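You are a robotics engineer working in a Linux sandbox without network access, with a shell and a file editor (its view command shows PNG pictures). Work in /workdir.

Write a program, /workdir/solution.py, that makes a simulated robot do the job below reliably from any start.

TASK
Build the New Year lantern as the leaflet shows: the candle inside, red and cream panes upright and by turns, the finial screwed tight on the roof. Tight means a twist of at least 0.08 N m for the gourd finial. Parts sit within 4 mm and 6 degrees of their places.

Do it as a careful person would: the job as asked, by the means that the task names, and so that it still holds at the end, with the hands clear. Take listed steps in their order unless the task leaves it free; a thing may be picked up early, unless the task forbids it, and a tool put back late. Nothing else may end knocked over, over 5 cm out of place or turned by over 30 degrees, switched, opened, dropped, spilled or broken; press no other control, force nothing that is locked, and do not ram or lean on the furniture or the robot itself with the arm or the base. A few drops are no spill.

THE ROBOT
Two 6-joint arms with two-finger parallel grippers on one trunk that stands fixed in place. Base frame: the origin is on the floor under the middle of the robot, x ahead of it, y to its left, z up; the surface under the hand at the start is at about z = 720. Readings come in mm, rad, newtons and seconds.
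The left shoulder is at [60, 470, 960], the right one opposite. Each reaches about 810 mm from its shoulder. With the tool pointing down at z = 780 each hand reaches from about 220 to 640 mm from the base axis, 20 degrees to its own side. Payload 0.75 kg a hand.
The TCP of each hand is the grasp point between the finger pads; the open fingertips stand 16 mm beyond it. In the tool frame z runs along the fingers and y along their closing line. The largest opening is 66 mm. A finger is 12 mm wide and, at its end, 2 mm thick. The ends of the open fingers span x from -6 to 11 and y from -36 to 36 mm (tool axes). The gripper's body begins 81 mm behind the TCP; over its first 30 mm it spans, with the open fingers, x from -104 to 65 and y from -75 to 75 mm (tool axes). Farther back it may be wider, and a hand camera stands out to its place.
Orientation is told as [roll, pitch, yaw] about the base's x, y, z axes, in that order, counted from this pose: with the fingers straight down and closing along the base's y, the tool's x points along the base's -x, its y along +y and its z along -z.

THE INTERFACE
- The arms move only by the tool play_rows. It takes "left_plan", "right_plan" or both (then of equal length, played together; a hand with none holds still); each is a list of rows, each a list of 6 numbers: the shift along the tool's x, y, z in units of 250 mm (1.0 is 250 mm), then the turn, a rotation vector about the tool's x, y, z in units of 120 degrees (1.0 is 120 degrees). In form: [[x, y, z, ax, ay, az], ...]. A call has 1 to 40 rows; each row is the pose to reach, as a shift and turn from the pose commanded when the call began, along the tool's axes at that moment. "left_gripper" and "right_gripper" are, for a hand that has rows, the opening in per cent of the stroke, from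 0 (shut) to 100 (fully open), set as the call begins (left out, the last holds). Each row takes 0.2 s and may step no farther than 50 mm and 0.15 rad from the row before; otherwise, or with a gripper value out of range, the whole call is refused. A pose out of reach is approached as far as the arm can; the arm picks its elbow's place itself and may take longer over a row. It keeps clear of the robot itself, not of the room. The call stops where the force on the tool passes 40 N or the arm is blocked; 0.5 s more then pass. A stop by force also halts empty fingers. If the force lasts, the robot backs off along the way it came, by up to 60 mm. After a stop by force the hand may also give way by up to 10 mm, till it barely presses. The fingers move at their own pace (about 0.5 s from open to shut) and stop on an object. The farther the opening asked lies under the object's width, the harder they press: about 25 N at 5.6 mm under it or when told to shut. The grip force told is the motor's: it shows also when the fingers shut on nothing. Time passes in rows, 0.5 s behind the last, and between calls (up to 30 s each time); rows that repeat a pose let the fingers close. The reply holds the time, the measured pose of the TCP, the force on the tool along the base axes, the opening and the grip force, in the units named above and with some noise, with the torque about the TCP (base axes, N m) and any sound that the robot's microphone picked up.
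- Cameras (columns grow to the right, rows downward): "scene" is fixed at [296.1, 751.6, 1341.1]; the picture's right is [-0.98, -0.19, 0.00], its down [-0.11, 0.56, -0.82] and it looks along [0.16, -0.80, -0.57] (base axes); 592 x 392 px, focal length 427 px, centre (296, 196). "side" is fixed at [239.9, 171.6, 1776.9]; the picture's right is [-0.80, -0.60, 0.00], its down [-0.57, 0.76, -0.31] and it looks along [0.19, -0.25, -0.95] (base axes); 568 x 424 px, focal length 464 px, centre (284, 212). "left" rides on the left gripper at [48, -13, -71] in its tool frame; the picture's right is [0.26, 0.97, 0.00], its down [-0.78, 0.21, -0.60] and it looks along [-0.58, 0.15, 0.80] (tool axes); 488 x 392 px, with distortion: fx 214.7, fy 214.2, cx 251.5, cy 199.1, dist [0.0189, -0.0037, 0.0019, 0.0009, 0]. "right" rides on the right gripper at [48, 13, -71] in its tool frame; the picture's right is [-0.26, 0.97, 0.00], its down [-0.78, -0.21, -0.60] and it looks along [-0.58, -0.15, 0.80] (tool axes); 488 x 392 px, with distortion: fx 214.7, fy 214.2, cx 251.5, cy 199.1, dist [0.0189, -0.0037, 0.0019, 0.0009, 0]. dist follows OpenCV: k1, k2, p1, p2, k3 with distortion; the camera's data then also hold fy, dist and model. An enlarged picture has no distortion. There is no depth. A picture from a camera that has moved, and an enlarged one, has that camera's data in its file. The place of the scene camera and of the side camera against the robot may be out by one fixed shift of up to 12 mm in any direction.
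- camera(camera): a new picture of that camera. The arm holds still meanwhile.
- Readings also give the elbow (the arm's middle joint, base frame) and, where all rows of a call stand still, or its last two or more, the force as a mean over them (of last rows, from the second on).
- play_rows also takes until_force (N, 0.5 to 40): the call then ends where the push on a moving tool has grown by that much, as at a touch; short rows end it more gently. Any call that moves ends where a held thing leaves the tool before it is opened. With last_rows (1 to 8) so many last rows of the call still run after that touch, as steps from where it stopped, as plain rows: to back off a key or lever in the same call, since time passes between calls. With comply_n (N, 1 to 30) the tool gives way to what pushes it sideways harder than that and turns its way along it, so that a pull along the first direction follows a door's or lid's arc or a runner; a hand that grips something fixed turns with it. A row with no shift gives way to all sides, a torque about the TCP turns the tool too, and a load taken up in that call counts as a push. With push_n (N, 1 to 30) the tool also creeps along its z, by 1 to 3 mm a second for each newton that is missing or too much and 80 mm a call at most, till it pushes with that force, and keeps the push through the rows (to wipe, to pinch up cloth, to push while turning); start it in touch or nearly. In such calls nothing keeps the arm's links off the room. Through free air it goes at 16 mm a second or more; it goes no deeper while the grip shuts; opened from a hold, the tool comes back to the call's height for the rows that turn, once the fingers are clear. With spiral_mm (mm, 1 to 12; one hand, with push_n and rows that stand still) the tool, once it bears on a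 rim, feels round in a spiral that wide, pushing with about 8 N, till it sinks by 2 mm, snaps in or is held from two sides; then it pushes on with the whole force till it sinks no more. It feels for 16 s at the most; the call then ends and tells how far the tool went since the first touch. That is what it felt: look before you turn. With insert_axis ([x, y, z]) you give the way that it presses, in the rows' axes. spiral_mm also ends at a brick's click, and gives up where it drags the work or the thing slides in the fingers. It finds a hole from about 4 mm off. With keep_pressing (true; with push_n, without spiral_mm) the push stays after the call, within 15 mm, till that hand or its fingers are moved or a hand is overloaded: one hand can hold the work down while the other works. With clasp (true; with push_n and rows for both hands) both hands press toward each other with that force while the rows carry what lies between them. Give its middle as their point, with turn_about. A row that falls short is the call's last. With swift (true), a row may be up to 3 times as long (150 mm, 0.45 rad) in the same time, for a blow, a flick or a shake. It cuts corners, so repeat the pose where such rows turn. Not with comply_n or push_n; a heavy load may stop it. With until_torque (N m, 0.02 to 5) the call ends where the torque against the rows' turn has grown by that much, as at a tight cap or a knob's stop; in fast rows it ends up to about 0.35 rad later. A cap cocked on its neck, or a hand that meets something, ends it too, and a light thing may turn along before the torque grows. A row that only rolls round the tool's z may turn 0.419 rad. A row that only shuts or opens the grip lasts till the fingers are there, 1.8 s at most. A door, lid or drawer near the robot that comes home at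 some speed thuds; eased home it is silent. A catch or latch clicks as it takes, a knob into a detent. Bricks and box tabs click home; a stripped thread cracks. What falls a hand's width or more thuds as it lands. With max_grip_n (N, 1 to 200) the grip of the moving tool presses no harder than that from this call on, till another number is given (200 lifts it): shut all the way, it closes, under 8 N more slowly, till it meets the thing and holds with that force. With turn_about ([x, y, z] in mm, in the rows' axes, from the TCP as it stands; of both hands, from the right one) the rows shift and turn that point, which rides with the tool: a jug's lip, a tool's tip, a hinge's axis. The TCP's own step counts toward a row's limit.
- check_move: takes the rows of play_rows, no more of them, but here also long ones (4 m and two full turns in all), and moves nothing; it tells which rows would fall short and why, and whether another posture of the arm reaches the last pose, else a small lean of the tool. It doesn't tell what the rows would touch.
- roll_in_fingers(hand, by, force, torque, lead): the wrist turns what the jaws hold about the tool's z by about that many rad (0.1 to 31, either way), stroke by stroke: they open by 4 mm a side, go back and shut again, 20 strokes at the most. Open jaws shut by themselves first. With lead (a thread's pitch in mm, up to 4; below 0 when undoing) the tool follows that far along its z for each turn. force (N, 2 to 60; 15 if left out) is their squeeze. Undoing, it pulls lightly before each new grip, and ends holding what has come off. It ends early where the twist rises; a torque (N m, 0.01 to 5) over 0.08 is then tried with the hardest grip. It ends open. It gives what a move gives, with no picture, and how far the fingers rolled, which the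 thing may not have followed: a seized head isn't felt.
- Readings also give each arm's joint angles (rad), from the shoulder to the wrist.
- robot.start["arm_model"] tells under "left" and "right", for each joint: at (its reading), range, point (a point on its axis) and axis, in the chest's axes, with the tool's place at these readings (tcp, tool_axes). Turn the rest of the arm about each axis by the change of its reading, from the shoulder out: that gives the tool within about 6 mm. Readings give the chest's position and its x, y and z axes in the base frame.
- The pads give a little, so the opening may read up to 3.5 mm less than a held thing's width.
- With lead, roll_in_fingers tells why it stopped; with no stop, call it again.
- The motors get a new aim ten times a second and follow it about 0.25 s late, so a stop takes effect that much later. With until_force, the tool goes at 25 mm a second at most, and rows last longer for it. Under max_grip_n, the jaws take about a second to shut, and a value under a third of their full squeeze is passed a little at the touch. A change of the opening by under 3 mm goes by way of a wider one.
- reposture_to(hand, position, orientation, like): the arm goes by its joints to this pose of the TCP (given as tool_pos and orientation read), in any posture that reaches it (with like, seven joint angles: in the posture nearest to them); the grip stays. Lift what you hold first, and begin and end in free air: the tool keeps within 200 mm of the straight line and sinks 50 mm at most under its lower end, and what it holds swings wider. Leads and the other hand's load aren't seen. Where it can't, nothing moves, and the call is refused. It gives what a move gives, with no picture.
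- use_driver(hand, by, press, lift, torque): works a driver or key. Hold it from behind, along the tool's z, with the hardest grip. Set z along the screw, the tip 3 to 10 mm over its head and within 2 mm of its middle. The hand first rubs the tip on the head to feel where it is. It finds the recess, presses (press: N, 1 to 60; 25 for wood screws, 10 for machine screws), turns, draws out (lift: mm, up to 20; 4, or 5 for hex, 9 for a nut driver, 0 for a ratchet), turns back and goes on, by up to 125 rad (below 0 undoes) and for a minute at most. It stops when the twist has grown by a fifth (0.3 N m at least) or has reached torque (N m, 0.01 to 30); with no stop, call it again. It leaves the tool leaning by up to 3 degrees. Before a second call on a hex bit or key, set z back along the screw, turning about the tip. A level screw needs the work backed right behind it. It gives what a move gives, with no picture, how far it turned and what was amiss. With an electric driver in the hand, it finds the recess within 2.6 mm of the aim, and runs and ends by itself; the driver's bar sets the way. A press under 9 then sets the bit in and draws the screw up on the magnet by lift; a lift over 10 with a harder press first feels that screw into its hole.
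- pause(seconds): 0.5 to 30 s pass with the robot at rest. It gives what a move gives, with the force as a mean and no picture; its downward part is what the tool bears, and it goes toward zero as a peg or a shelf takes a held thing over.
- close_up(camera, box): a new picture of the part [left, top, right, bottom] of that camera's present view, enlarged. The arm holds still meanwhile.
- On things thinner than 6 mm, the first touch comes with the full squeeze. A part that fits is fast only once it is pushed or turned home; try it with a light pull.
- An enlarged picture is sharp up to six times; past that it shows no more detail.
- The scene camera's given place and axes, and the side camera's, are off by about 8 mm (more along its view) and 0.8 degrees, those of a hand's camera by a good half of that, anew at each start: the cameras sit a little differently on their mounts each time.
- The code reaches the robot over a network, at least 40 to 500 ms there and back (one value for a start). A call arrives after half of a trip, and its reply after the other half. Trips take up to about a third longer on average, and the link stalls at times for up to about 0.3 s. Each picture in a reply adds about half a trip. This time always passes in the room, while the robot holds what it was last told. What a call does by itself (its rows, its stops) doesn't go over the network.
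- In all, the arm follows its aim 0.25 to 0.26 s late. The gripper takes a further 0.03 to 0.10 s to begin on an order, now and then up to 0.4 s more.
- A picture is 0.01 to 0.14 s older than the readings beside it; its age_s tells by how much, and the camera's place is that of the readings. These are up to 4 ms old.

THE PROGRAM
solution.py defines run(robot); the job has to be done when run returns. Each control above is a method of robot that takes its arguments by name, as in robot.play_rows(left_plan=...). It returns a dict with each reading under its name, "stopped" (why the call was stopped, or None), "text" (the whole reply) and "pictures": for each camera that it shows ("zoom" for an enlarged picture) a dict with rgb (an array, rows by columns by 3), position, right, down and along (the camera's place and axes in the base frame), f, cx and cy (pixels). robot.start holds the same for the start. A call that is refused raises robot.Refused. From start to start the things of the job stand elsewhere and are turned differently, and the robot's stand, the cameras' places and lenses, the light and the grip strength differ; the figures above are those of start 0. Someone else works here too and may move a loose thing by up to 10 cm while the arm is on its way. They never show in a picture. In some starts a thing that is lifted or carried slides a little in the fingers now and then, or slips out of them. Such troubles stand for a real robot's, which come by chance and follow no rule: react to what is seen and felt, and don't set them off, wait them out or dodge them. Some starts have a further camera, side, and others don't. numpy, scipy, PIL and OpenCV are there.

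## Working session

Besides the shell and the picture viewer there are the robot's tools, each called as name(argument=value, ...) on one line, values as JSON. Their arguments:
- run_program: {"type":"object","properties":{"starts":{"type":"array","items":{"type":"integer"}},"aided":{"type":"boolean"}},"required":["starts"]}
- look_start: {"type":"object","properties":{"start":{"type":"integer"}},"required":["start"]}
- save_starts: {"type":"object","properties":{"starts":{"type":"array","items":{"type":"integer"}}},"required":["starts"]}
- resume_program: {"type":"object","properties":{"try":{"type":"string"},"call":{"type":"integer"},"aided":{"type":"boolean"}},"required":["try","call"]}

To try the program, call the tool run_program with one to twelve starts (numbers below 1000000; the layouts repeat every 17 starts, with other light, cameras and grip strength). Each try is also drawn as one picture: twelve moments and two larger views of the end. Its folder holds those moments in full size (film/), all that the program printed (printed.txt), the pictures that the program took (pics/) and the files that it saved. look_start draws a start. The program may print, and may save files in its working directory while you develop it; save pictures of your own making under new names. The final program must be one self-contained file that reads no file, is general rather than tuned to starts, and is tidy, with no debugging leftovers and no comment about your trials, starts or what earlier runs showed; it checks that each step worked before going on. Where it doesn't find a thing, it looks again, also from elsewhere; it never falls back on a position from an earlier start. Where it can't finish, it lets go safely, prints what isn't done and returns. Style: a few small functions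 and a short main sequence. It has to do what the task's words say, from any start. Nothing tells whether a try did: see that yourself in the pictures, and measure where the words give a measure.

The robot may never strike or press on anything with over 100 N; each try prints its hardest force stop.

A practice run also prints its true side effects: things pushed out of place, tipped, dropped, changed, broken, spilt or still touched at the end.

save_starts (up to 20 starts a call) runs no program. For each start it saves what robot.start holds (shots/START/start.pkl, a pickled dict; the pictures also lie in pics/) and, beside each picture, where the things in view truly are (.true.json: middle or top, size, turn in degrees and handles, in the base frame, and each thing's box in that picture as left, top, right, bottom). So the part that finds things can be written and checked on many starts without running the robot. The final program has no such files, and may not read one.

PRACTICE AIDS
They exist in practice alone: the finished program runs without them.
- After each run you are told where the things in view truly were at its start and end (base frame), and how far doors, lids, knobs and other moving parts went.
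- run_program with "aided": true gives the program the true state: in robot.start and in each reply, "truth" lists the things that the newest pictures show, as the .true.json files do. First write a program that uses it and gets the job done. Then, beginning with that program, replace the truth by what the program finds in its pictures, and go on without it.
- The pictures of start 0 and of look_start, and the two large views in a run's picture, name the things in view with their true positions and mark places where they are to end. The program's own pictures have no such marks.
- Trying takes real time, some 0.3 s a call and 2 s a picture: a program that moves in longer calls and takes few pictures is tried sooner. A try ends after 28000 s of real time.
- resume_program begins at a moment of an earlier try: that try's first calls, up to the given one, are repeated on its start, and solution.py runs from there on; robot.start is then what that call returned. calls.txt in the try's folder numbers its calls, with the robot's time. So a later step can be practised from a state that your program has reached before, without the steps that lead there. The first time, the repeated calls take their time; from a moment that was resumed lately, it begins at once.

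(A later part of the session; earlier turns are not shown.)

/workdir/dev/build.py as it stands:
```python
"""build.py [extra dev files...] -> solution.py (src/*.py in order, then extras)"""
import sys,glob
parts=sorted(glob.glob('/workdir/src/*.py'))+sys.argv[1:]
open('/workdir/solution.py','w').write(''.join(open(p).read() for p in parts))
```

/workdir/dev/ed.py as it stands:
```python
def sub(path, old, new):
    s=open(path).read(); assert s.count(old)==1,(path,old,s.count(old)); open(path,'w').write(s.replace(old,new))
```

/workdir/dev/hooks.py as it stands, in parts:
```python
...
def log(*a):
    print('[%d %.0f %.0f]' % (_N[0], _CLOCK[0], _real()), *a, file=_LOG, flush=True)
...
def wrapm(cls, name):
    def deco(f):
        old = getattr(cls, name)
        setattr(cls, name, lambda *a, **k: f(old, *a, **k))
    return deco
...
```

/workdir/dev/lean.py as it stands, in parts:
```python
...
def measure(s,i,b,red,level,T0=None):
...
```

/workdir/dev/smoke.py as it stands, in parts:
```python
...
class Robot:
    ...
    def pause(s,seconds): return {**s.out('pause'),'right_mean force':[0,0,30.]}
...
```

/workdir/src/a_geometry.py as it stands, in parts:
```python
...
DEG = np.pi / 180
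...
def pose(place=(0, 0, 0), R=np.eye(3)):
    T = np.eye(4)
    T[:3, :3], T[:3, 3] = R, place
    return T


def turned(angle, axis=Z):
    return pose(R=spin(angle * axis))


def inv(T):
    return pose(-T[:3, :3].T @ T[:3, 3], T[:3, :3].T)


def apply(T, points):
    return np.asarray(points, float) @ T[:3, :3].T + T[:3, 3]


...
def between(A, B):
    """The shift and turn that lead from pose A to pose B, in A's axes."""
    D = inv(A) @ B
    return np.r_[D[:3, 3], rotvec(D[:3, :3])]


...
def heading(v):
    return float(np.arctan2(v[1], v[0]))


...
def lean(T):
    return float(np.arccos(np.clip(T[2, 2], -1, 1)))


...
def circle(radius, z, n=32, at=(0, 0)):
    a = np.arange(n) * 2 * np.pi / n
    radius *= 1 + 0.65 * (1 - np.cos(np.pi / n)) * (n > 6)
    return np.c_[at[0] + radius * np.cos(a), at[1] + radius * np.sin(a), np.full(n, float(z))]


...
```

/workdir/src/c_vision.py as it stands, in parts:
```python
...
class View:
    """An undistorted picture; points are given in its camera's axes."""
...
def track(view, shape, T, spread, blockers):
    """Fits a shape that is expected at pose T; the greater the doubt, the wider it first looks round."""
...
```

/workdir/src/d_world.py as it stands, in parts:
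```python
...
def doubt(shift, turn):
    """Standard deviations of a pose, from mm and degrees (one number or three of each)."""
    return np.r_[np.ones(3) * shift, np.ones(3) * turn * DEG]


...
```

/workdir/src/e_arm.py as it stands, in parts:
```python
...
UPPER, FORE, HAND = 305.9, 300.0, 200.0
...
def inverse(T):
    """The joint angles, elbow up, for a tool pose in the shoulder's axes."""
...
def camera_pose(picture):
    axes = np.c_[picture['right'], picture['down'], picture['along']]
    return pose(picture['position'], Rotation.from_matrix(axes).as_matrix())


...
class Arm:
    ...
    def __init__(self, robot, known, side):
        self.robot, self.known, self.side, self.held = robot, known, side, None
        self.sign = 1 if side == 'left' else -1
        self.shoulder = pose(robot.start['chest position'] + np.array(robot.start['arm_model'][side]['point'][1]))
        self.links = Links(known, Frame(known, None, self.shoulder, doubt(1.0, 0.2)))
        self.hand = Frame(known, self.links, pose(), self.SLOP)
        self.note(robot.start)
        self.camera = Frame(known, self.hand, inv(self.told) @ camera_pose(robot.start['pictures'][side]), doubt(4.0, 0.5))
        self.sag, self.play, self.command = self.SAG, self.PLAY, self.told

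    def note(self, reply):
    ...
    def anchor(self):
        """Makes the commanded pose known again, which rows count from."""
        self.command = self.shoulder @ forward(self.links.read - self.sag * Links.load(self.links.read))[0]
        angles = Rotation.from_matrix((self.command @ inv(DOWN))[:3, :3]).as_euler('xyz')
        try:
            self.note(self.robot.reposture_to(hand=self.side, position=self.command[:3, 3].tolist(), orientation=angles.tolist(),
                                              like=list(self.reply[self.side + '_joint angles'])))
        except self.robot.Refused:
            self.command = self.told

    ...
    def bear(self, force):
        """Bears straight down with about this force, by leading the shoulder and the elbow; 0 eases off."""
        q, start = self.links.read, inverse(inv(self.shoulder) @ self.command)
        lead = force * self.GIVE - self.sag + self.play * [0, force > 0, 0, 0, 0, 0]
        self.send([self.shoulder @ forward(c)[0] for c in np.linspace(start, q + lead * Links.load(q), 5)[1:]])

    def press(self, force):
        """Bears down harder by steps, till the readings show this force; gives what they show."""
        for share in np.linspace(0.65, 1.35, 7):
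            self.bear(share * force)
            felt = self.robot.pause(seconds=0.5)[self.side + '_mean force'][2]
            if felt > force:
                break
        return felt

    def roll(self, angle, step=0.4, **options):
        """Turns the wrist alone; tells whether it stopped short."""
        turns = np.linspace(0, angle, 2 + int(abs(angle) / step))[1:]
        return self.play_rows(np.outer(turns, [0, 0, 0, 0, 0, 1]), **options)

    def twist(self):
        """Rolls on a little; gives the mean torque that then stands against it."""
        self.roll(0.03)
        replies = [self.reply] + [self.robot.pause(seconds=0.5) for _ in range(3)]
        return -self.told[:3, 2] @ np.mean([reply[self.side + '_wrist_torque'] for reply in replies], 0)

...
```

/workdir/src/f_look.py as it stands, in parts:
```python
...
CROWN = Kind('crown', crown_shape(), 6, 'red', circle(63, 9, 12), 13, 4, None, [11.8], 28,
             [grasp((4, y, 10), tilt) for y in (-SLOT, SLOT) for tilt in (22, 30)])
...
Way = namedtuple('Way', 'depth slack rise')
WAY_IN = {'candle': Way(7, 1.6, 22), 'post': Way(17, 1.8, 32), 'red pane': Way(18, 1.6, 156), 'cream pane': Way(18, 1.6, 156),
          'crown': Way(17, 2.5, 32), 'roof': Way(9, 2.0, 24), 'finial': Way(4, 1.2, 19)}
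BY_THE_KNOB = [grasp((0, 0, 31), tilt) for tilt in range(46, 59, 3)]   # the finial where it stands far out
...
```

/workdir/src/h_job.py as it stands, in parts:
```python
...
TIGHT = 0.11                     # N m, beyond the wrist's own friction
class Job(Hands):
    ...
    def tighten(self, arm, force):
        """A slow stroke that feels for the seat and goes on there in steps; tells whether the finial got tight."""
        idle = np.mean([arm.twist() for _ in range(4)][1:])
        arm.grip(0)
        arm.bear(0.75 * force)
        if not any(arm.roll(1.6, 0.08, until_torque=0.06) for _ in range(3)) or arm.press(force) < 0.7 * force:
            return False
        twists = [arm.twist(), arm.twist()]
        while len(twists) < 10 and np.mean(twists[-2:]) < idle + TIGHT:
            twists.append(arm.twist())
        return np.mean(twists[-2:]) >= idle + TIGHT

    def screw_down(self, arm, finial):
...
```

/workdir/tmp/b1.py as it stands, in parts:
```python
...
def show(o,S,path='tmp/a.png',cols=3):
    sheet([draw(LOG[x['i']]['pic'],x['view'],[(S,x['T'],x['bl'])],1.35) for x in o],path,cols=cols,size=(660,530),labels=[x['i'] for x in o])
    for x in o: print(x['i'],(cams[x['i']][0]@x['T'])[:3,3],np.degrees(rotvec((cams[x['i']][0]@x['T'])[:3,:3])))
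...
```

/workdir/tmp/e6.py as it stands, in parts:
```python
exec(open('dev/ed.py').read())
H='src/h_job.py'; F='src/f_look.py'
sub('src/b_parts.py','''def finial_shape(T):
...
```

View /workdir/tmp/sheet.png

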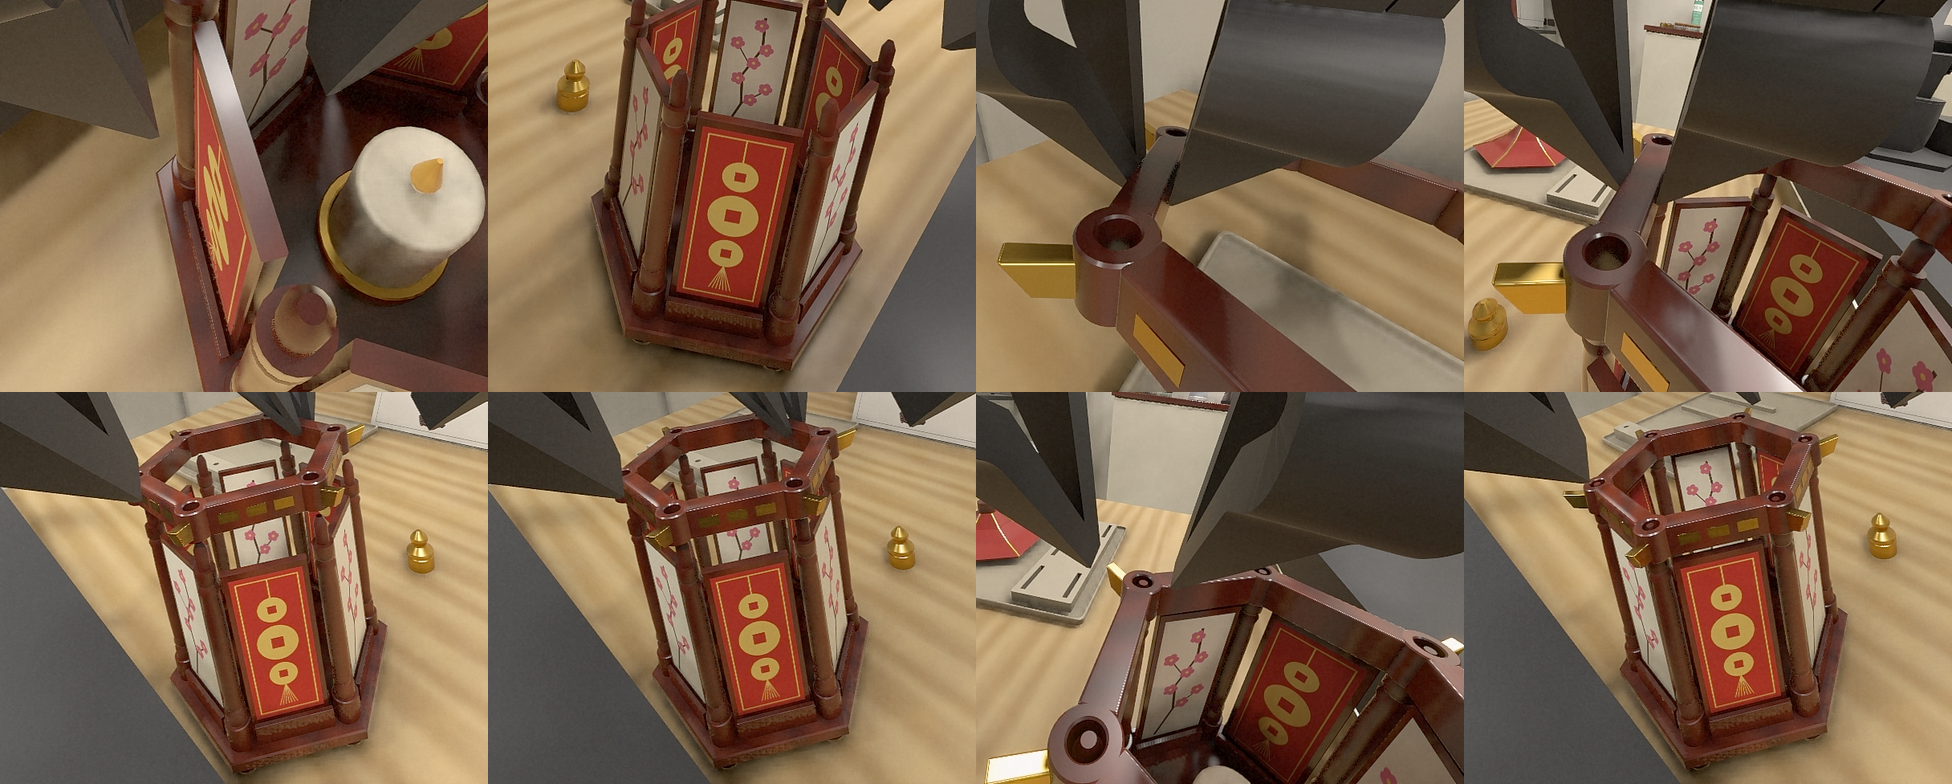

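```bash
cd /workdir && cat > dev/t_route91.py <<'E'
import sys; sys.path.insert(0,'/workdir/dev')
from lean import *
import pickle
def load(s,i):
    f=f'runs/038_start{s}/pics/{i:03d}_zoom'; j=json.load(open(f+'.json')); j['rgb']=cv2.imread(f+'.png')[:,:,::-1]; return View(j),camera_pose(j)
T=measure(91,501,(288,-76,-33),-3,0)
v,C=load(91,501); print('base as read',(C@T)[:3,3],heading((C@T)[:,0])/DEG)
F,sc,_=track(v,CROWN.shape,T@pose(180*Z),np.diag(doubt(8,3)**2),[]); rel=inv(T)@F
print('crown',sc,rel[:3,3],between(pose(),rel)[3:]/DEG,'bosses z',apply(rel,circle(70,0,6))[:,2])
for i in 487,485:
    T=measure(91,i,(288,-76,-33),-3,0); v,C=load(91,i); print('base as read',(C@T)[:3,3],heading((C@T)[:,0])/DEG)
# crown in left camera
v,C=load(91,503); B=pose((288,-76,720))@turned(-33*DEG)
T0=inv(C)@B@rel
best=max((track(v,CROWN.shape,T0,np.diag(doubt(d,d/2)**2),[]) for d in (4,8,12)),key=lambda r:r[1]); print(best[1])
for i in 500,498:
    v,C=load(91,i); F,sc,_=track(v,CROWN.shape,best[0],np.diag(doubt(2,2)**2),[]); d=between(best[0],F); print(i,sc,d[:3],d[3:]/DEG,'world',(C@F)[:3,3],lean(C@F)/DEG)
E
timeout 200 python3 dev/t_route91.py; cat dev/smoke.py | head -70; ls shots | head -30
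```

```text
91 501 frame 0.71 top out mm 57°:9.9(0.67) 177°:-1.0(0.78) -123°:3.4(0.88) -63°:-0.8(0.85)
base as read [298.5 -71.3 720.1] -31.70887123345463
crown 0.7147384012162012 [ -3.9   5.4 167.7] [-0.3 -0.4  3.6] bosses z [168.2 167.6 167.1 167.2 167.8 168.3]
91 487 frame 0.74 top out mm -3°:0.8(0.81) 57°:-0.2(0.73) 117°:-0.7(0.91) 177°:-0.2(0.83) -123°:-0.1(0.80) -63°:1.3(0.97)
base as read [297.5 -51.6 706.5] -29.92351656931926
91 485 frame 0.74 top out mm -3°:0.8(0.82) 57°:-0.2(0.74) 117°:-0.7(0.91) 177°:-0.2(0.83) -123°:-0.1(0.80) -63°:1.2(0.97)
base as read [297.6 -51.5 706.6] -29.915799996877347
0.5320306382942588
500 0.5379256343999907 [-0.  0.  0.] [0.1 0.  0.1] world [289.2 -62.9 882.8] 2.4140500749423377
498 0.4726728837796826 [-0.3  0.8  5.3] [ 1.1  0.5 -0.1] world [672.8 356.5 769.1] 8.16530001416746
"""smoke.py N: runs /workdir/solution.py against a kinematic fake robot with perfect vision"""
import os,sys,glob,json,pickle
os.makedirs('/workdir/tmp/t',exist_ok=True); os.chdir('/workdir/tmp/t')
exec(compile(open('/workdir/solution.py').read(),'solution.py','exec'))
n=int(sys.argv[1]); TT={}
for f in glob.glob(f'/workdir/shots/{n}/pics/*.true.json'):
    for t in json.load(open(f))['things']: TT[tuple(t['centre'])]=t
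TT=list(TT.values()); JOB=[None]; CALLS={}
class Robot:
    Refused=KeyError
    start=pickle.load(open(f'/workdir/shots/{n}/start.pkl','rb'))
    def __init__(s):
        s.r={k:v for k,v in s.start.items() if k!='pictures'}; s.r.update(text='',stopped=None,truth=TT); s.cmd={}
    def out(s,name): CALLS[name]=CALLS.get(name,0)+1; return dict(s.r)
    def put(s,side):
        arm=getattr(JOB[0],side); q=inverse(inv(arm.shoulder)@s.cmd[side]); q=q+Arm.SAG*Links.load(q); T=arm.shoulder@forward(q)[0]
        s.r[side+'_tool_pos']=T[:3,3].tolist(); s.r[side+'_orientation']=Rotation.from_matrix((T@inv(DOWN))[:3,:3]).as_euler('xyz').tolist()
    def reposture_to(s,hand,position,orientation,like):
        s.cmd[hand]=pose(position,Rotation.from_euler('xyz',orientation).as_matrix())@DOWN; s.put(hand); return s.out('repo')
    def play_rows(s,**k):
        side='left' if 'left_plan' in k else 'right'; json.dumps(k); rows=np.array(k[side+'_plan'])*np.repeat([250,120*DEG],3); assert 0<len(rows)<=40
        s.cmd[side]=s.cmd[side]@nudge(rows[-1]); s.put(side); g=k.get(side+'_gripper'); J=JOB[0]; arm=getattr(J,side)
        if g is not None: s.r[side+'_grip_width']=g*.66 if g else min(J.things,key=lambda t:length(apply(t.pose,t.shape.ball[0])-arm.pose[:3,3])-t.shape.ball[1]*(t is J.base and not J.candle.done)*.5 if not hasattr(arm,'want') else t is not arm.want).kind.widths[0]-1
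        if len(rows)==1 and abs(rows[0][5]-0.03)<1e-6 and s.r[side+'_grip_width']<30 and J.finial.T[2,3]<70.2: s.r['right_wrist_torque']=[0,0,.3]
        else: s.r['right_wrist_torque']=[0,0,0.]
        if J.finial.parent is J.roof and rows[-1][5]>1.5 and s.r[side+'_grip_width']<30:
            J.finial.T[2,3]=max(J.finial.T[2,3]-rows[-1][5]/6.28,69.8)
            if J.finial.T[2,3]<69.9: s.cmd[side]=s.cmd[side]@turned(-1); s.put(side); return dict(s.out('rows'),stopped='torque')
        return s.out('rows')
    def pause(s,seconds): return {**s.out('pause'),'right_mean force':[0,0,30.]}
    def camera(s,camera): return s.out('cam')
_init=Job.__init__
def init(s,robot):
    _init(s,robot); JOB[0]=s; tt=list(TT); y0=np.mean([x['centre'][1] for x in TT if 'post' in x['name']])-315
    for t in s.things:
        if t.kind is FINIAL: t.expect(pose((680,y0+220,722)),1,1); continue
        m=next(x for x in tt if all(w in x['name'] for w in t.kind.name.split())); tt.remove(m)
        t.expect(pose((*m['centre'][:2],m['centre'][2]-m['size'][2]/2))@turned((m['yaw']+90*('pane' in m['name']))*DEG),1,1)
Job.__init__=init
_take=Hands.take
def take(s,arm,t,*a): arm.want=t; return _take(s,arm,t,*a)
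Hands.take=take
Arm.PLAY=Arm.PLAY*0.01
FAIL=[int(a) for a in sys.argv[2:]]; LOOKS=[0]
def look(s,arm,t,*a,**k):
    LOOKS[0]+=1; return [] if FAIL and FAIL[0]<=LOOKS[0]<FAIL[1] else [t,*a]
Scene.look=look; Scene.look_at_fingers=lambda s,a:True
def search(s,arm,kinds):
    for t in s.all(*kinds): t.found=True
Scene.search=search
run(Robot()); print(CALLS,LOOKS)
0
1
10
11
12
13
14
15
16
2
3
4
5
6
7
8
9
```

```bash
cd /workdir; sed -n 70,140p dev/hooks.py | grep -n "bear\|roll\|press\|twist" | cut -c1-330; for s in 73 74 77 76 81; do echo == $s; grep -n "roll\|bear\|press\|STOP" runs/036_start$s/log.txt | tail -n 22 | cut -d']' -f2- | cut -c1-170; done
```

```text
52:    r = old(s, arm, host, seat, depth); log('  pressed', r < depth / 2, six(between(host.pose @ seat, arm.held.pose)), 'force', arm.reply[arm.side + '_ft_force']); return r
== 73
     grip bear 0 moved [-0.1 -0.3 -0.1] [ 0.1 -0.1 -0. ] force [-3.7, -5.9, 0.6] torque [0.12, -0.17, -0.01] w 13.8
     roll -4.91 q6 2.213 -> -2.694 lag -7.8 torque [0.05, -0.12, 0.03] force [-0.3, -0.1, -1.6] w 35.8 grip 0.1
     roll 0.03 q6 -2.694 -> -2.666 lag 3.7 torque [0.16, -0.09, 0.0] force [-0.8, -0.3, -2.3] w 35.8 grip 0.1
     roll 0.03 q6 -2.666 -> -2.639 lag 6.9 torque [0.24, -0.17, 0.04] force [-5.0, -7.8, -4.6] w 35.8 grip 0.0
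     roll 0.03 q6 -2.639 -> -2.613 lag 10.6 torque [-0.09, 0.01, 0.05] force [0.6, 1.6, 0.3] w 35.8 grip 0.0
     roll 0.03 q6 -2.613 -> -2.578 lag 6.0 torque [-0.07, 0.05, 0.07] force [1.0, 1.6, -0.2] w 35.8 grip 0.0
     grip bear 19.5 moved [0.1 0.6 0.8] [0. 0. 0.] force [3.1, 5.8, 22.8] torque [-0.17, 0.05, -0.02] w 13.9
 STOPPED play_rows stopped in row 8 (right hand): the torque grew by the amount asked; the commanded pose is now the measured one
     roll 1.60 q6 -2.577 -> -2.101 lag 1.6 torque [0.22, -0.17, 0.03] force [-2.0, -1.4, 0.5] w 13.7 grip 33.5
     grip bear 16.900000000000002 moved [0.1 0.1 0.2] [0. 0. 0.] force [5.7, 9.5, 24.8] torque [-0.13, 0.12, -0.03] w 13.7
     grip bear 19.933333333333334 moved [-0.1 -0.1  0.7] [-0. -0.  0.] force [3.0, 6.4, 23.1] torque [-0.12, 0.09, 0.01] w 13.8
     grip bear 22.96666666666667 moved [-0.1  0.3  0.5] [-0.1  0.1  0.1] force [1.7, 4.0, 24.6] torque [0.15, 0.16, 0.02] w 13.8
     grip bear 26.0 moved [0.  0.1 0.5] [ 0.1 -0.   0. ] force [6.8, 11.6, 33.3] torque [0.17, 0.07, -0.02] w 13.9
     roll 0.03 q6 -2.099 -> -2.081 lag 12.8 torque [0.29, 0.05, 0.13] force [2.8, 4.9, 30.9] w 13.8 grip 33.0
     roll 0.03 q6 -2.081 -> -2.050 lag 12.0 torque [0.43, -0.1, 0.11] force [-2.7, -4.6, 25.7] w 13.8 grip 33.2
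     roll 0.03 q6 -2.050 -> -2.024 lag 16.1 torque [0.45, -0.07, 0.13] force [-1.8, -2.0, 26.2] w 13.8 grip 33.6
     roll 0.03 q6 -2.024 -> -1.989 lag 10.8 torque [-0.12, 0.33, 0.15] force [6.5, 10.4, 35.3] w 13.8 grip 33.1
     roll 0.03 q6 -1.989 -> -1.963 lag 14.6 torque [0.41, -0.12, 0.13] force [-2.1, -3.5, 24.1] w 13.8 grip 32.6
     roll 0.03 q6 -1.963 -> -1.929 lag 11.2 torque [-0.1, 0.3, 0.16] force [5.9, 9.5, 35.5] w 13.8 grip 33.1
     roll 0.03 q6 -1.929 -> -1.906 lag 17.8 torque [0.43, -0.11, 0.16] force [-0.7, -1.9, 26.7] w 13.8 grip 32.9
     roll 0.03 q6 -1.906 -> -1.873 lag 14.8 torque [-0.11, 0.3, 0.16] force [5.2, 8.0, 33.3] w 13.8 grip 34.0
     grip bear 0 moved [ 0.3  0.4 -0.2] [ 0.   0.  -0.1] force [-4.1, -6.0, 0.3] torque [0.23, -0.25, 0.02] w 13.9
== 74
     roll -4.91 q6 2.209 -> -2.695 lag -6.4 torque [-0.11, 0.02, 0.01] force [0.5, 0.2, -1.5] w 35.8 grip 0.1
     roll 0.03 q6 -2.696 -> -2.673 lag 6.5 torque [-0.06, 0.03, 0.05] force [1.1, 1.1, -1.3] w 35.8 grip 0.0
     roll 0.03 q6 -2.673 -> -2.640 lag 3.8 torque [-0.31, 0.17, 0.02] force [2.6, 3.5, 0.6] w 35.8 grip 0.0
     roll 0.03 q6 -2.640 -> -2.612 lag 6.0 torque [-0.37, 0.13, 0.03] force [4.8, 8.8, 4.7] w 35.8 grip 0.0
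     roll 0.03 q6 -2.612 -> -2.580 lag 4.2 torque [-0.25, 0.13, -0.02] force [2.3, 4.0, 0.4] w 35.8 grip 0.1
     grip bear 19.5 moved [-0.1  0.2  0.3] [0. 0. 0.] force [4.2, 6.3, 25.3] torque [-0.37, 0.25, 0.0] w 13.7
 STOPPED play_rows stopped in row 5 (right hand): the torque grew by the amount asked; the commanded pose is now the measured one
     roll 1.60 q6 -2.579 -> -2.292 lag 4.5 torque [-0.17, 0.1, 0.0] force [0.9, 2.4, -0.9] w 13.7 grip 33.0
     grip bear 16.900000000000002 moved [ 0.3 -0.   0.3] [0.  0.1 0.1] force [1.8, 3.2, 20.8] torque [0.06, 0.03, 0.0] w 13.7
     grip bear 19.933333333333334 moved [-0.2  0.4  0.3] [-0.  -0.1 -0. ] force [-4.0, -7.0, 18.0] torque [0.41, -0.15, -0.04] w 13.7
     grip bear 22.96666666666667 moved [ 0.1 -0.2  0.1] [0.  0.1 0. ] force [3.1, 5.8, 27.3] torque [-0.1, 0.12, -0.02] w 13.7
     roll 0.03 q6 -2.290 -> -2.271 lag 10.3 torque [-0.14, 0.19, 0.07] force [4.4, 5.1, 26.1] w 13.7 grip 32.8
     roll 0.03 q6 -2.271 -> -2.238 lag 7.1 torque [-0.14, 0.17, 0.05] force [3.1, 4.3, 25.3] w 13.8 grip 33.1
     roll 0.03 q6 -2.238 -> -2.205 lag 4.3 torque [0.05, 0.01, 0.05] force [1.2, 2.3, 21.9] w 13.8 grip 33.5
     roll 0.03 q6 -2.205 -> -2.181 lag 10.1 torque [0.35, -0.12, 0.1] force [-3.9, -5.9, 16.5] w 13.8 grip 33.1
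     roll 0.03 q6 -2.181 -> -2.156 lag 15.3 torque [0.2, -0.17, 0.13] force [-1.6, -1.6, 19.8] w 13.8 grip 32.8
     roll 0.03 q6 -2.156 -> -2.121 lag 9.9 torque [0.33, -0.19, 0.16] force [-5.2, -7.2, 16.7] w 13.8 grip 33.1
     roll 0.03 q6 -2.121 -> -2.093 lag 12.1 torque [-0.34, 0.11, 0.15] force [3.3, 7.3, 26.3] w 13.8 grip 33.1
     roll 0.03 q6 -2.093 -> -2.066 lag 14.8 torque [-0.02, 0.07, 0.13] force [1.4, 2.0, 22.5] w 13.9 grip 32.6
     roll 0.03 q6 -2.066 -> -2.031 lag 10.3 torque [-0.06, 0.19, 0.19] force [1.7, 3.0, 24.0] w 13.9 grip 32.8
     roll 0.03 q6 -2.031 -> -2.009 lag 17.8 torque [-0.33, 0.2, 0.17] force [4.6, 9.4, 27.6] w 13.9 grip 33.5
     grip bear 0 moved [-0.3  0.2 -0.2] [-0.1  0.   0. ] force [4.3, 7.8, 2.0] torque [-0.21, 0.06, -0.03] w 13.9
== 77
     grip bear 0 moved [ 0.1  0.3 -0.1] [-0.1  0.   0.1] force [2.9, 4.8, 1.2] torque [-0.26, 0.21, -0.01] w 13.9
     roll -4.91 q6 2.215 -> -2.694 lag -8.8 torque [-0.09, 0.05, -0.07] force [0.7, 0.2, -0.1] w 36.0 grip 0.1
     roll 0.03 q6 -2.690 -> -2.666 lag 1.3 torque [0.22, -0.04, 0.01] force [2.0, 3.4, -2.1] w 36.0 grip 0.1
     roll 0.03 q6 -2.666 -> -2.635 lag 0.4 torque [0.29, -0.14, 0.07] force [-1.0, -3.4, -3.4] w 36.0 grip 0.1
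     roll 0.03 q6 -2.635 -> -2.609 lag 4.3 torque [-0.04, 0.09, 0.03] force [4.4, 4.8, 1.4] w 36.0 grip 0.0
     roll 0.03 q6 -2.609 -> -2.577 lag 2.5 torque [0.06, 0.03, 0.04] force [-0.4, 0.8, -1.9] w 36.0 grip 0.2
     grip bear 19.5 moved [0.1 0.4 0.3] [-0.1  0.   0.1] force [-1.0, -0.1, 20.2] torque [0.29, -0.21, 0.0] w 13.9
 STOPPED play_rows stopped in row 6 (right hand): the torque grew by the amount asked; the commanded pose is now the measured one
     roll 1.60 q6 -2.573 -> -2.167 lag 2.0 torque [-0.24, 0.16, 0.02] force [2.6, 4.1, 2.2] w 13.9 grip 27.1
     grip bear 16.900000000000002 moved [ 0.6 -0.5  0.2] [ 0.2  0.2 -0.1] force [2.7, 6.4, 24.3] torque [-0.29, 0.08, 0.02] w 13.9
     grip bear 19.933333333333334 moved [0.3 0.  0.1] [0. 0. 0.] force [2.8, 5.6, 25.8] torque [-0.24, 0.22, 0.02] w 13.9
     roll 0.03 q6 -2.168 -> -2.149 lag 12.0 torque [-0.23, 0.27, 0.1] force [2.5, 3.8, 26.6] w 13.9 grip 27.1
     roll 0.03 q6 -2.149 -> -2.125 lag 18.0 torque [0.3, -0.25, 0.15] force [-4.7, -6.1, 18.8] w 13.9 grip 26.8
     roll 0.03 q6 -2.125 -> -2.086 lag 8.5 torque [-0.16, 0.25, 0.17] force [2.6, 2.8, 25.8] w 13.9 grip 27.0
     roll 0.03 q6 -2.086 -> -2.059 lag 11.4 torque [0.04, 0.12, 0.11] force [1.0, 1.6, 23.1] w 13.9 grip 27.3
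     roll 0.03 q6 -2.059 -> -2.033 lag 15.6 torque [-0.04, 0.16, 0.14] force [1.4, 2.2, 23.9] w 13.9 grip 26.9
     roll 0.03 q6 -2.033 -> -1.998 lag 10.8 torque [0.27, -0.1, 0.15] force [-1.0, -2.9, 22.0] w 13.9 grip 26.8
     roll 0.03 q6 -1.998 -> -1.969 lag 12.2 torque [-0.12, 0.24, 0.15] force [1.5, 2.3, 25.2] w 13.9 grip 27.3
     roll 0.03 q6 -1.969 -> -1.941 lag 14.1 torque [-0.03, 0.15, 0.18] force [0.4, 0.7, 23.6] w 13.9 grip 27.1
     roll 0.03 q6 -1.941 -> -1.914 lag 16.8 torque [-0.01, 0.11, 0.18] force [-0.8, -0.8, 23.1] w 14.2 grip 27.0
     roll 0.03 q6 -1.914 -> -1.882 lag 14.7 torque [-0.15, 0.24, 0.2] force [2.8, 3.9, 27.4] w 14.2 grip 27.1
     grip bear 0 moved [ 0.  -0.2 -0.2] [-0.  -0.   0.1] force [0.9, 1.4, 0.2] torque [-0.05, 0.08, 0.01] w 14.2
== 76
     roll 0.03 q6 -2.621 -> -2.589 lag 8.6 torque [0.01, -0.04, 0.04] force [2.4, 4.0, 0.7] w 36.0 grip 0.0
     grip bear 19.5 moved [-0.  -0.1  2.9] [-0.2 -0.3 -0. ] force [-0.6, -0.4, 17.6] torque [0.19, -0.29, -0.01] w 14.1
     roll 1.60 q6 -2.585 -> -0.993 lag 8.1 torque [0.15, -0.24, 0.04] force [-2.9, -4.6, 15.4] w 13.8 grip 20.9
     roll 1.60 q6 -0.993 -> 0.613 lag 2.7 torque [0.32, -0.08, 0.04] force [-3.5, -7.4, 12.7] w 14.1 grip 21.1
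     roll 1.60 q6 0.613 -> 2.205 lag 9.8 torque [-0.22, 0.07, 0.03] force [4.2, 5.1, 21.2] w 14.1 grip 21.6
     grip bear 0 moved [-1.1 -0.9 -1.2] [ 0.2 -0.2  0.2] force [-4.8, -6.5, -0.2] torque [0.18, -0.12, -0.03] w 14.1
     roll -4.91 q6 2.208 -> -2.691 lag -10.9 torque [0.01, 0.05, 0.0] force [3.0, 3.8, 1.4] w 36.0 grip 0.0
     roll 0.03 q6 -2.694 -> -2.661 lag 2.6 torque [-0.02, 0.09, -0.02] force [0.8, 1.8, -0.1] w 36.0 grip 0.0
     roll 0.03 q6 -2.661 -> -2.639 lag 10.6 torque [-0.13, 0.11, 0.02] force [2.9, 5.3, 1.3] w 36.0 grip 0.0
     roll 0.03 q6 -2.639 -> -2.609 lag 10.3 torque [0.16, -0.06, 0.02] force [0.4, 0.4, -2.0] w 36.0 grip 0.1
     roll 0.03 q6 -2.609 -> -2.571 lag 2.5 torque [0.29, -0.11, 0.02] force [-3.1, -5.7, -3.8] w 36.0 grip 0.1
     grip bear 19.5 moved [-0.6  0.2  3.9] [-0.4 -0.5 -0.1] force [-0.3, 0.5, 15.9] torque [0.13, -0.27, -0.04] w 14.1
 STOPPED play_rows stopped in row 5 (right hand): the torque grew by the amount asked; the commanded pose is now the measured one
     roll 1.60 q6 -2.570 -> -2.245 lag 2.1 torque [0.12, 0.12, 0.04] force [0.7, 0.2, 0.1] w 13.8 grip 21.2
     grip bear 16.900000000000002 moved [-0.3 -0.   0.3] [-0.1  0.  -0.1] force [4.5, 8.2, 23.9] torque [-0.07, -0.05, 0.01] w 13.8
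     grip bear 19.933333333333334 moved [ 0.  -0.3  0.1] [ 0.1 -0.  -0. ] force [7.2, 11.5, 28.7] torque [-0.19, -0.09, 0.0] w 13.8
     roll 0.03 q6 -2.246 -> -2.226 lag 10.0 torque [-0.01, 0.01, 0.12] force [3.2, 5.0, 25.3] w 14.1 grip 20.9
     roll 0.03 q6 -2.226 -> -2.196 lag 9.9 torque [0.22, -0.1, 0.1] force [1.0, 1.2, 22.7] w 14.1 grip 20.9
     roll 0.03 q6 -2.196 -> -2.169 lag 13.0 torque [-0.26, -0.05, 0.17] force [3.9, 8.0, 27.9] w 14.1 grip 21.3
     roll 0.03 q6 -2.169 -> -2.132 lag 6.4 torque [0.36, -0.16, 0.13] force [-2.2, -3.3, 19.2] w 14.1 grip 21.2
     roll 0.03 q6 -2.132 -> -2.106 lag 10.2 torque [0.41, -0.22, 0.15] force [-2.2, -3.0, 20.0] w 14.1 grip 21.3
     grip bear 0 moved [-0.1  0.1 -0.2] [-0.1  0.   0.1] force [-0.7, -2.5, 0.7] torque [0.23, 0.03, 0.04] w 14.1
== 81
     roll 0.03 q6 -2.628 -> -2.604 lag 8.4 torque [-0.2, 0.07, 0.05] force [1.8, 2.7, 0.1] w 35.7 grip 0.1
     roll 0.03 q6 -2.604 -> -2.571 lag 5.3 torque [0.16, -0.23, -0.01] force [-4.2, -6.2, -4.8] w 35.7 grip 0.2
     grip bear 19.5 moved [ 0.1 -0.   0.4] [ 0. -0. -0.] force [-0.1, 0.4, 20.9] torque [0.11, -0.42, -0.04] w 13.6
     roll 1.60 q6 -2.571 -> -0.978 lag 6.8 torque [-0.05, -0.34, 0.05] force [-2.5, -2.6, 18.6] w 13.6 grip 33.4
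     roll 1.60 q6 -0.978 -> 0.624 lag 5.4 torque [0.1, -0.33, 0.03] force [-2.8, -6.2, 16.0] w 13.6 grip 33.2
     roll 1.60 q6 0.624 -> 2.221 lag 8.2 torque [-0.17, 0.01, 0.06] force [0.4, 0.4, 19.5] w 13.6 grip 32.5
     grip bear 0 moved [-0.2  0.1 -0.3] [-0.1  0.   0.1] force [1.9, 2.0, -0.7] torque [-0.22, 0.13, 0.02] w 13.6
     roll -4.92 q6 2.222 -> -2.700 lag -1.1 torque [-0.26, 0.11, 0.0] force [2.4, 2.7, 1.2] w 35.7 grip 0.1
     roll 0.03 q6 -2.695 -> -2.671 lag 6.3 torque [0.0, -0.06, 0.03] force [1.2, 0.5, -2.9] w 35.7 grip 0.0
     roll 0.03 q6 -2.671 -> -2.642 lag 7.4 torque [0.2, -0.23, 0.04] force [-2.4, -2.6, -3.3] w 35.7 grip 0.0
     roll 0.03 q6 -2.642 -> -2.606 lag 1.3 torque [-0.01, 0.09, 0.0] force [1.2, -0.3, -1.1] w 35.7 grip 0.1
     roll 0.03 q6 -2.606 -> -2.584 lag 9.5 torque [0.18, -0.25, 0.0] force [-4.3, -4.2, -4.0] w 35.7 grip 0.1
     grip bear 19.5 moved [ 0.  -0.2  0.4] [-0.1 -0.  -0.1] force [2.8, 4.5, 26.0] torque [-0.41, -0.09, 0.02] w 13.6
 STOPPED play_rows stopped in row 6 (right hand): the torque grew by the amount asked; the commanded pose is now the measured one
     roll 1.60 q6 -2.576 -> -2.236 lag 4.9 torque [-0.25, 0.12, 0.0] force [3.7, 6.4, 1.2] w 13.6 grip 32.8
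     grip bear 16.900000000000002 moved [-0.  -0.4  0.4] [0.1 0.1 0. ] force [0.6, 0.2, 19.8] torque [0.08, -0.37, -0.02] w 13.6
     grip bear 19.933333333333334 moved [-0.3  0.2  0.9] [-0.2 -0.1 -0.1] force [-4.1, -4.6, 17.4] torque [0.2, -0.38, 0.01] w 13.6
     grip bear 22.96666666666667 moved [0.2 0.2 1.1] [ 0.1 -0.  -0. ] force [4.2, 6.3, 28.7] torque [-0.29, -0.05, 0.07] w 13.6
     roll 0.03 q6 -2.237 -> -2.222 lag 16.3 torque [-0.12, -0.38, 0.18] force [4.7, 7.2, 28.9] w 13.6 grip 33.3
     roll 0.03 q6 -2.222 -> -2.183 lag 7.8 torque [-0.24, -0.08, 0.15] force [2.8, 3.3, 26.8] w 13.6 grip 32.9
     roll 0.03 q6 -2.183 -> -2.161 lag 15.6 torque [-0.32, -0.13, 0.24] force [2.9, 3.9, 27.1] w 13.6 grip 33.1
     grip bear 0 moved [ 0.6 -0.1 -0.2] [0.1 0.  0.2] force [4.5, 5.6, 3.1] torque [-0.35, 0.16, 0.02] w 13.6
```

```bash
cd /workdir && python3 - <<'E'
exec(open('dev/ed.py').read())
sub('src/e_arm.py','''        self.sag, self.play, self.command = self.SAG, self.PLAY, self.told
''','''        self.sag, self.play, self.command, self.bearing = self.SAG, self.PLAY, self.told, 0
''')
sub('src/e_arm.py','''        """Makes the commanded pose known again, which rows count from."""
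''','''        """Makes the commanded pose known again, which rows count from."""
        self.bearing = 0
''')
sub('src/e_arm.py','''        q, start = self.links.read, inverse(inv(self.shoulder) @ self.command)
''','''        q, start, self.bearing = self.links.read, inverse(inv(self.shoulder) @ self.command), force
''')
sub('src/e_arm.py','''    def press(self, force):
        """Bears down harder by steps, till the readings show this force; gives what they show."""
        for share in np.linspace(0.65, 1.35, 7):
            self.bear(share * force)
            felt = self.robot.pause(seconds=0.5)[self.side + '_mean force'][2]
            if felt > force:
                break
        return felt
''','''    def weigh(self):
        """How hard the tool bears down, less the elbow's friction, which shows as a force from shoulder to wrist."""
        force = np.array(self.robot.pause(seconds=0.5)[self.side + '_mean force'])
        wrist = apply(self.told, -HAND * Z) - self.shoulder[:3, 3]
        return force[2] - wrist[2] * (force[:2] @ wrist[:2]) / (wrist[:2] @ wrist[:2])

    def press(self, force):
        """Bears down harder by steps, till the readings show this force; tells whether they come near it."""
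        for _ in range(8):
            lack = force - self.weigh()
            if lack < 1.5:
                break
            self.bear(np.clip(self.bearing + min(0.6 * lack, 3), 0.7 * force, 1.3 * force))
        return lack < 0.3 * force
''')
sub('src/h_job.py','''        arm.bear(0.75 * force)
        if not any(arm.roll(1.6, 0.08, until_torque=0.06) for _ in range(3)) or arm.press(force) < 0.7 * force:
            return False
        twists = [arm.twist(), arm.twist()]
        while len(twists) < 10 and np.mean(twists[-2:]) < idle + TIGHT:
            twists.append(arm.twist())
        return np.mean(twists[-2:]) >= idle + TIGHT
''','''        if not any(arm.press(0.9 * force) and arm.roll(1.6, 0.08, until_torque=0.06) for _ in range(3)):
            return False
        twists = []
        while len(twists) < 12 and arm.press(force):
            twists.append(arm.twist())
            if len(twists) > 1 and np.mean(twists[-2:]) >= idle + TIGHT:
                return True
        return False
''')
sub('src/f_look.py',"""'crown': Way(17, 2.5, 32), 'roof': Way(9, 2.0, 24)""","""'crown': Way(17, 2.5, 55), 'roof': Way(9, 2.0, 36)""")
E
python3 - <<'E'
import glob,re,numpy as np
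for r in sorted(glob.glob('/workdir/runs/036*')):
    L=[l for l in open(r+'/log.txt') if 'roll 0.03' in l]
    F=np.array([[float(x) for x in re.findall(r'-?\d+\.\d*',l.split('force')[1])[:4]] for l in L])
    rad=F[:,:2]@[.503,.864]; c=F[:,2]-0.5*rad; o=F[:,3]>30
    print(r[-7:],'idle %.1f+-%.1f'%(c[o].mean(),c[o].std()),'load',c[~o].round(0),'max rad %.0f max mag %.0f'%(abs(rad).max(),np.linalg.norm(F[:,:3],axis=1).max()))
E
for d in runs/038_start*; do echo -n "$(stat -c %y $d/pics/000_scene.png | cut -c12-19)-$(stat -c %y $d/film.png | cut -c12-19) "; done; grep -n "bear\|press" dev/hooks.py dev/x_main.py | cut -c1-250
```

```text
start70 idle -1.4+-0.7 load [25. 22. 22. 23.] max rad 10 max mag 29
start71 idle -1.0+-0.6 load [25. 25. 24.] max rad 8 max mag 30
start72 idle -1.4+-0.6 load [26. 26. 26.] max rad 12 max mag 35
start73 idle -1.0+-0.8 load [28. 28. 28. 29. 26. 30. 28. 29.] max rad 12 max mag 37
start74 idle -1.5+-0.6 load [23. 23. 21. 20. 21. 21. 22. 21. 22. 22.] max rad 10 max mag 30
start75 idle -1.9+-0.5 load [24. 26. 25. 25. 25. 25.] max rad 10 max mag 32
start76 idle -1.3+-0.7 load [22. 22. 23. 21. 22.] max rad 11 max mag 29
start77 idle -1.9+-0.8 load [24. 23. 24. 22. 23. 24. 24. 23. 24. 25.] max rad 12 max mag 28
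start78 idle -1.2+-0.7 load [22. 22. 23. 23. 23. 23. 22.] max rad 10 max mag 25
start79 idle -0.9+-0.3 load [23. 22. 20.] max rad 11 max mag 30
start80 idle -1.1+-1.1 load [27. 27. 27.] max rad 11 max mag 33
start81 idle -1.7+-0.9 load [25. 25. 25.] max rad 9 max mag 30
00:00:00-00:00:00 00:00:00-00:00:00 00:00:00-00:00:00 00:00:00-00:00:00 00:00:00-00:00:00 00:00:00-00:00:00 00:00:00-00:00:00 00:00:00-00:00:00 00:00:00-00:00:00 00:00:00-00:00:00 00:00:00-00:00:00 00:00:00-00:00:00 dev/hooks.py:5:np.set_printoptions(precision=2, suppress=True, linewidth=200)
dev/hooks.py:121:    r = old(s, arm, host, seat, depth); log('  pressed', r < depth / 2, six(between(host.pose @ seat, arm.held.pose)), 'force', arm.reply[arm.side + '_ft_force']); return r
dev/hooks.py:189:@wrapm(Arm, 'bear')
dev/hooks.py:192:    log('    grip bear', force, 'moved', six(between(T, a.pose)), 'force', r['right_ft_force'], 'torque', r['right_wrist_torque'], 'w', a.width)
dev/hooks.py:193:@wrapm(Arm, 'press')
```

```bash
cd /workdir && sed -n 189,200p dev/hooks.py | cut -c1-260; python3 dev/build.py && cp solution.py solution_clean_039.py && mkdir -p src_039 && cp src/*.py src_039/ && time ( (for n in 0 2 4 6; do echo -n "$n: "; timeout 100 python3 dev/smoke.py $n | tr '\n' ' '; echo; done > tmp/s0.txt 2>&1) & (for n in 1 3 7 11; do echo -n "$n: "; timeout 100 python3 dev/smoke.py $n | tr '\n' ' '; echo; done > tmp/s1.txt 2>&1); wait ); cat tmp/s0.txt tmp/s1.txt
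```

```text
@wrapm(Arm, 'bear')
def _(old, a, force):
    T = a.pose; old(a, force); r = a.reply
    log('    grip bear', force, 'moved', six(between(T, a.pose)), 'force', r['right_ft_force'], 'torque', r['right_wrist_torque'], 'w', a.width)
@wrapm(Arm, 'press')
def _(old, a, force):
    r = old(a, force); log('    PRESS', force, 'felt', r); return r
0: The lantern is built. {'repo': 3, 'rows': 297, 'pause': 36} [240] 
2: The lantern is built. {'repo': 3, 'rows': 297, 'pause': 36} [240] 
4: The lantern is built. {'repo': 3, 'rows': 297, 'pause': 36} [240] 
6: The lantern is built. {'repo': 3, 'rows': 297, 'pause': 36} [240] 
1: The lantern is built. {'repo': 3, 'rows': 297, 'pause': 36} [240] 
3: The lantern is built. {'repo': 3, 'rows': 298, 'pause': 36} [240] 
7: The lantern is built. {'repo': 3, 'rows': 299, 'pause': 36} [240] 
11: The lantern is built. {'repo': 3, 'rows': 297, 'pause': 36} [240] 
real	1m51.661s
user	3m38.923s
sys	0m0.463s
```

```bash
cd /workdir && cat >> dev/hooks.py <<'E'
@wrapm(Arm, 'weigh')
def _(old, a):
    r = old(a); log('    weigh %.1f' % r); return r
E
python3 dev/build.py dev/hooks.py dev/x_main.py && python3 -c "import ast;ast.parse(open('solution.py').read())" && cat dev/x_main.py | head -30
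```

```text
_run, _Job = run, Job
def run(robot):
    spy = Spy(robot); st = dict(robot.start); st['pictures'] = {k: dict(v, rgb=v['rgb'][:8, :8]) for k, v in st['pictures'].items()}; _START[0] = st
    _run(spy)
```

run_program(starts=[94,95])

```text
start 94: the program ran to its end; ended at 953 s after 506 calls; force stops 0; side effects: none; picture: runs/039_start94/film.png
truly, at the start (base frame, mm): lantern base middle [350.0, 5.0, 739.0], turned 100.0 degrees; lantern post middle [450.0, 415.0, 798.0], turned -90.0 degrees; lantern post middle [450.0, 375.0, 798.0], turned -90.0 degrees; lantern post middle [450.0, 335.0, 798.0], turned -90.0 degrees; lantern post middle [450.0, 295.0, 798.0], turned -90.0 degrees; lantern post middle [450.0, 255.0, 798.0], turned -90.0 degrees; lantern post middle [450.0, 215.0, 798.0], turned -90.0 degrees; lantern crown middle [605.0, 345.0, 742.0], turned -90.0 degrees; battery candle middle [520.0, 220.0, 761.0], turned -90.0 degrees; red lantern pane middle [442.0, -233.0, 787.0], turned -90.0 degrees; cream lantern pane middle [442.0, -397.0, 787.0], turned -90.0 degrees; red lantern pane middle [442.0, -315.0, 787.0], turned -90.0 degrees; cream lantern pane middle [495.0, -233.0, 787.0], turned -90.0 degrees; red lantern pane middle [501.0, -397.0, 787.0], turned -90.0 degrees; cream lantern pane middle [495.0, -315.0, 787.0], turned -90.0 degrees; lantern roof middle [616.0, -315.0, 765.0], turned -90.0 degrees
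truly, at the end (base frame, mm): lantern base middle [292.0, -73.0, 739.0], turned 104.0 degrees; lantern post middle [275.0, -5.0, 813.0], turned -106.0 degrees; lantern post middle [225.0, -53.0, 813.0], turned 148.0 degrees; lantern post middle [343.0, -24.0, 813.0], turned 165.0 degrees; lantern post middle [241.0, -121.0, 813.0], turned 150.0 degrees; lantern post middle [359.0, -92.0, 813.0], turned 165.0 degrees; lantern post middle [309.0, -141.0, 813.0], turned 149.0 degrees; lantern crown middle [292.0, -73.0, 877.0], turned -136.0 degrees; battery candle middle [292.0, -73.0, 776.0], turned -31.0 degrees; red lantern pane middle [310.0, -15.0, 802.0], turned 164.0 degrees; cream lantern pane middle [251.0, -29.0, 802.0], turned -136.0 degrees; red lantern pane middle [334.0, -117.0, 802.0], turned -136.0 degrees; cream lantern pane middle [351.0, -58.0, 802.0], turned -76.0 degrees; red lantern pane middle [233.0, -86.0, 802.0], turned -76.0 degrees; cream lantern pane middle [275.0, -131.0, 802.0], turned 164.0 degrees; lantern roof middle [292.0, -73.0, 924.0], turned -17.0 degrees
FIND AGAIN base0 47
SLIPPED roof15 476
FIND AGAIN roof15 476
put_roof: the roof was not found
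put_roof: the roof is out of reach
Not done: put_roof, put_finial, check_lantern

start 95: the program ran to its end; ended at 1216 s after 711 calls; force stops 0; side effects: none; picture: runs/039_start95/film.png
truly, at the start (base frame, mm): lantern base middle [535.0, 50.0, 739.0], turned -90.0 degrees; lantern post middle [450.0, 465.0, 798.0], turned -90.0 degrees; lantern post middle [450.0, 425.0, 798.0], turned -90.0 degrees; lantern post middle [450.0, 385.0, 798.0], turned -90.0 degrees; lantern post middle [450.0, 345.0, 798.0], turned -90.0 degrees; lantern post middle [450.0, 305.0, 798.0], turned -90.0 degrees; lantern post middle [450.0, 265.0, 798.0], turned -90.0 degrees; lantern crown middle [605.0, 395.0, 742.0], turned -90.0 degrees; battery candle middle [520.0, 270.0, 761.0], turned -90.0 degrees; red lantern pane middle [442.0, -183.0, 787.0], turned -90.0 degrees; cream lantern pane middle [442.0, -347.0, 787.0], turned -90.0 degrees; red lantern pane middle [442.0, -265.0, 787.0], turned -90.0 degrees; cream lantern pane middle [495.0, -183.0, 787.0], turned -90.0 degrees; red lantern pane middle [495.0, -347.0, 787.0], turned -90.0 degrees; cream lantern pane middle [495.0, -265.0, 787.0], turned -90.0 degrees; lantern roof middle [643.0, -300.0, 765.0], turned 90.0 degrees
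truly, at the end (base frame, mm): lantern base middle [295.0, -67.0, 739.0], turned -119.0 degrees; lantern post middle [259.0, -7.0, 813.0], turned -138.0 degrees; lantern post middle [329.0, -6.0, 813.0], turned 165.0 degrees; lantern post middle [225.0, -68.0, 813.0], turned 111.0 degrees; lantern post middle [365.0, -66.0, 813.0], turned 165.0 degrees; lantern post middle [261.0, -128.0, 813.0], turned 156.0 degrees; lantern post middle [330.0, -128.0, 813.0], turned 165.0 degrees; lantern crown middle [294.0, -67.0, 877.0], turned -119.0 degrees; battery candle middle [295.0, -68.0, 776.0], turned -15.0 degrees; red lantern pane middle [347.0, -37.0, 802.0], turned -59.0 degrees; cream lantern pane middle [347.0, -98.0, 802.0], turned -119.0 degrees; red lantern pane middle [242.0, -38.0, 802.0], turned -119.0 degrees; cream lantern pane middle [293.0, -6.0, 802.0], turned -179.0 degrees; red lantern pane middle [296.0, -128.0, 802.0], turned -179.0 degrees; cream lantern pane middle [243.0, -98.0, 802.0], turned -59.0 degrees; lantern roof middle [294.0, -67.0, 918.0], turned 121.0 degrees
FIND AGAIN finial16 518
The lantern is built.
```

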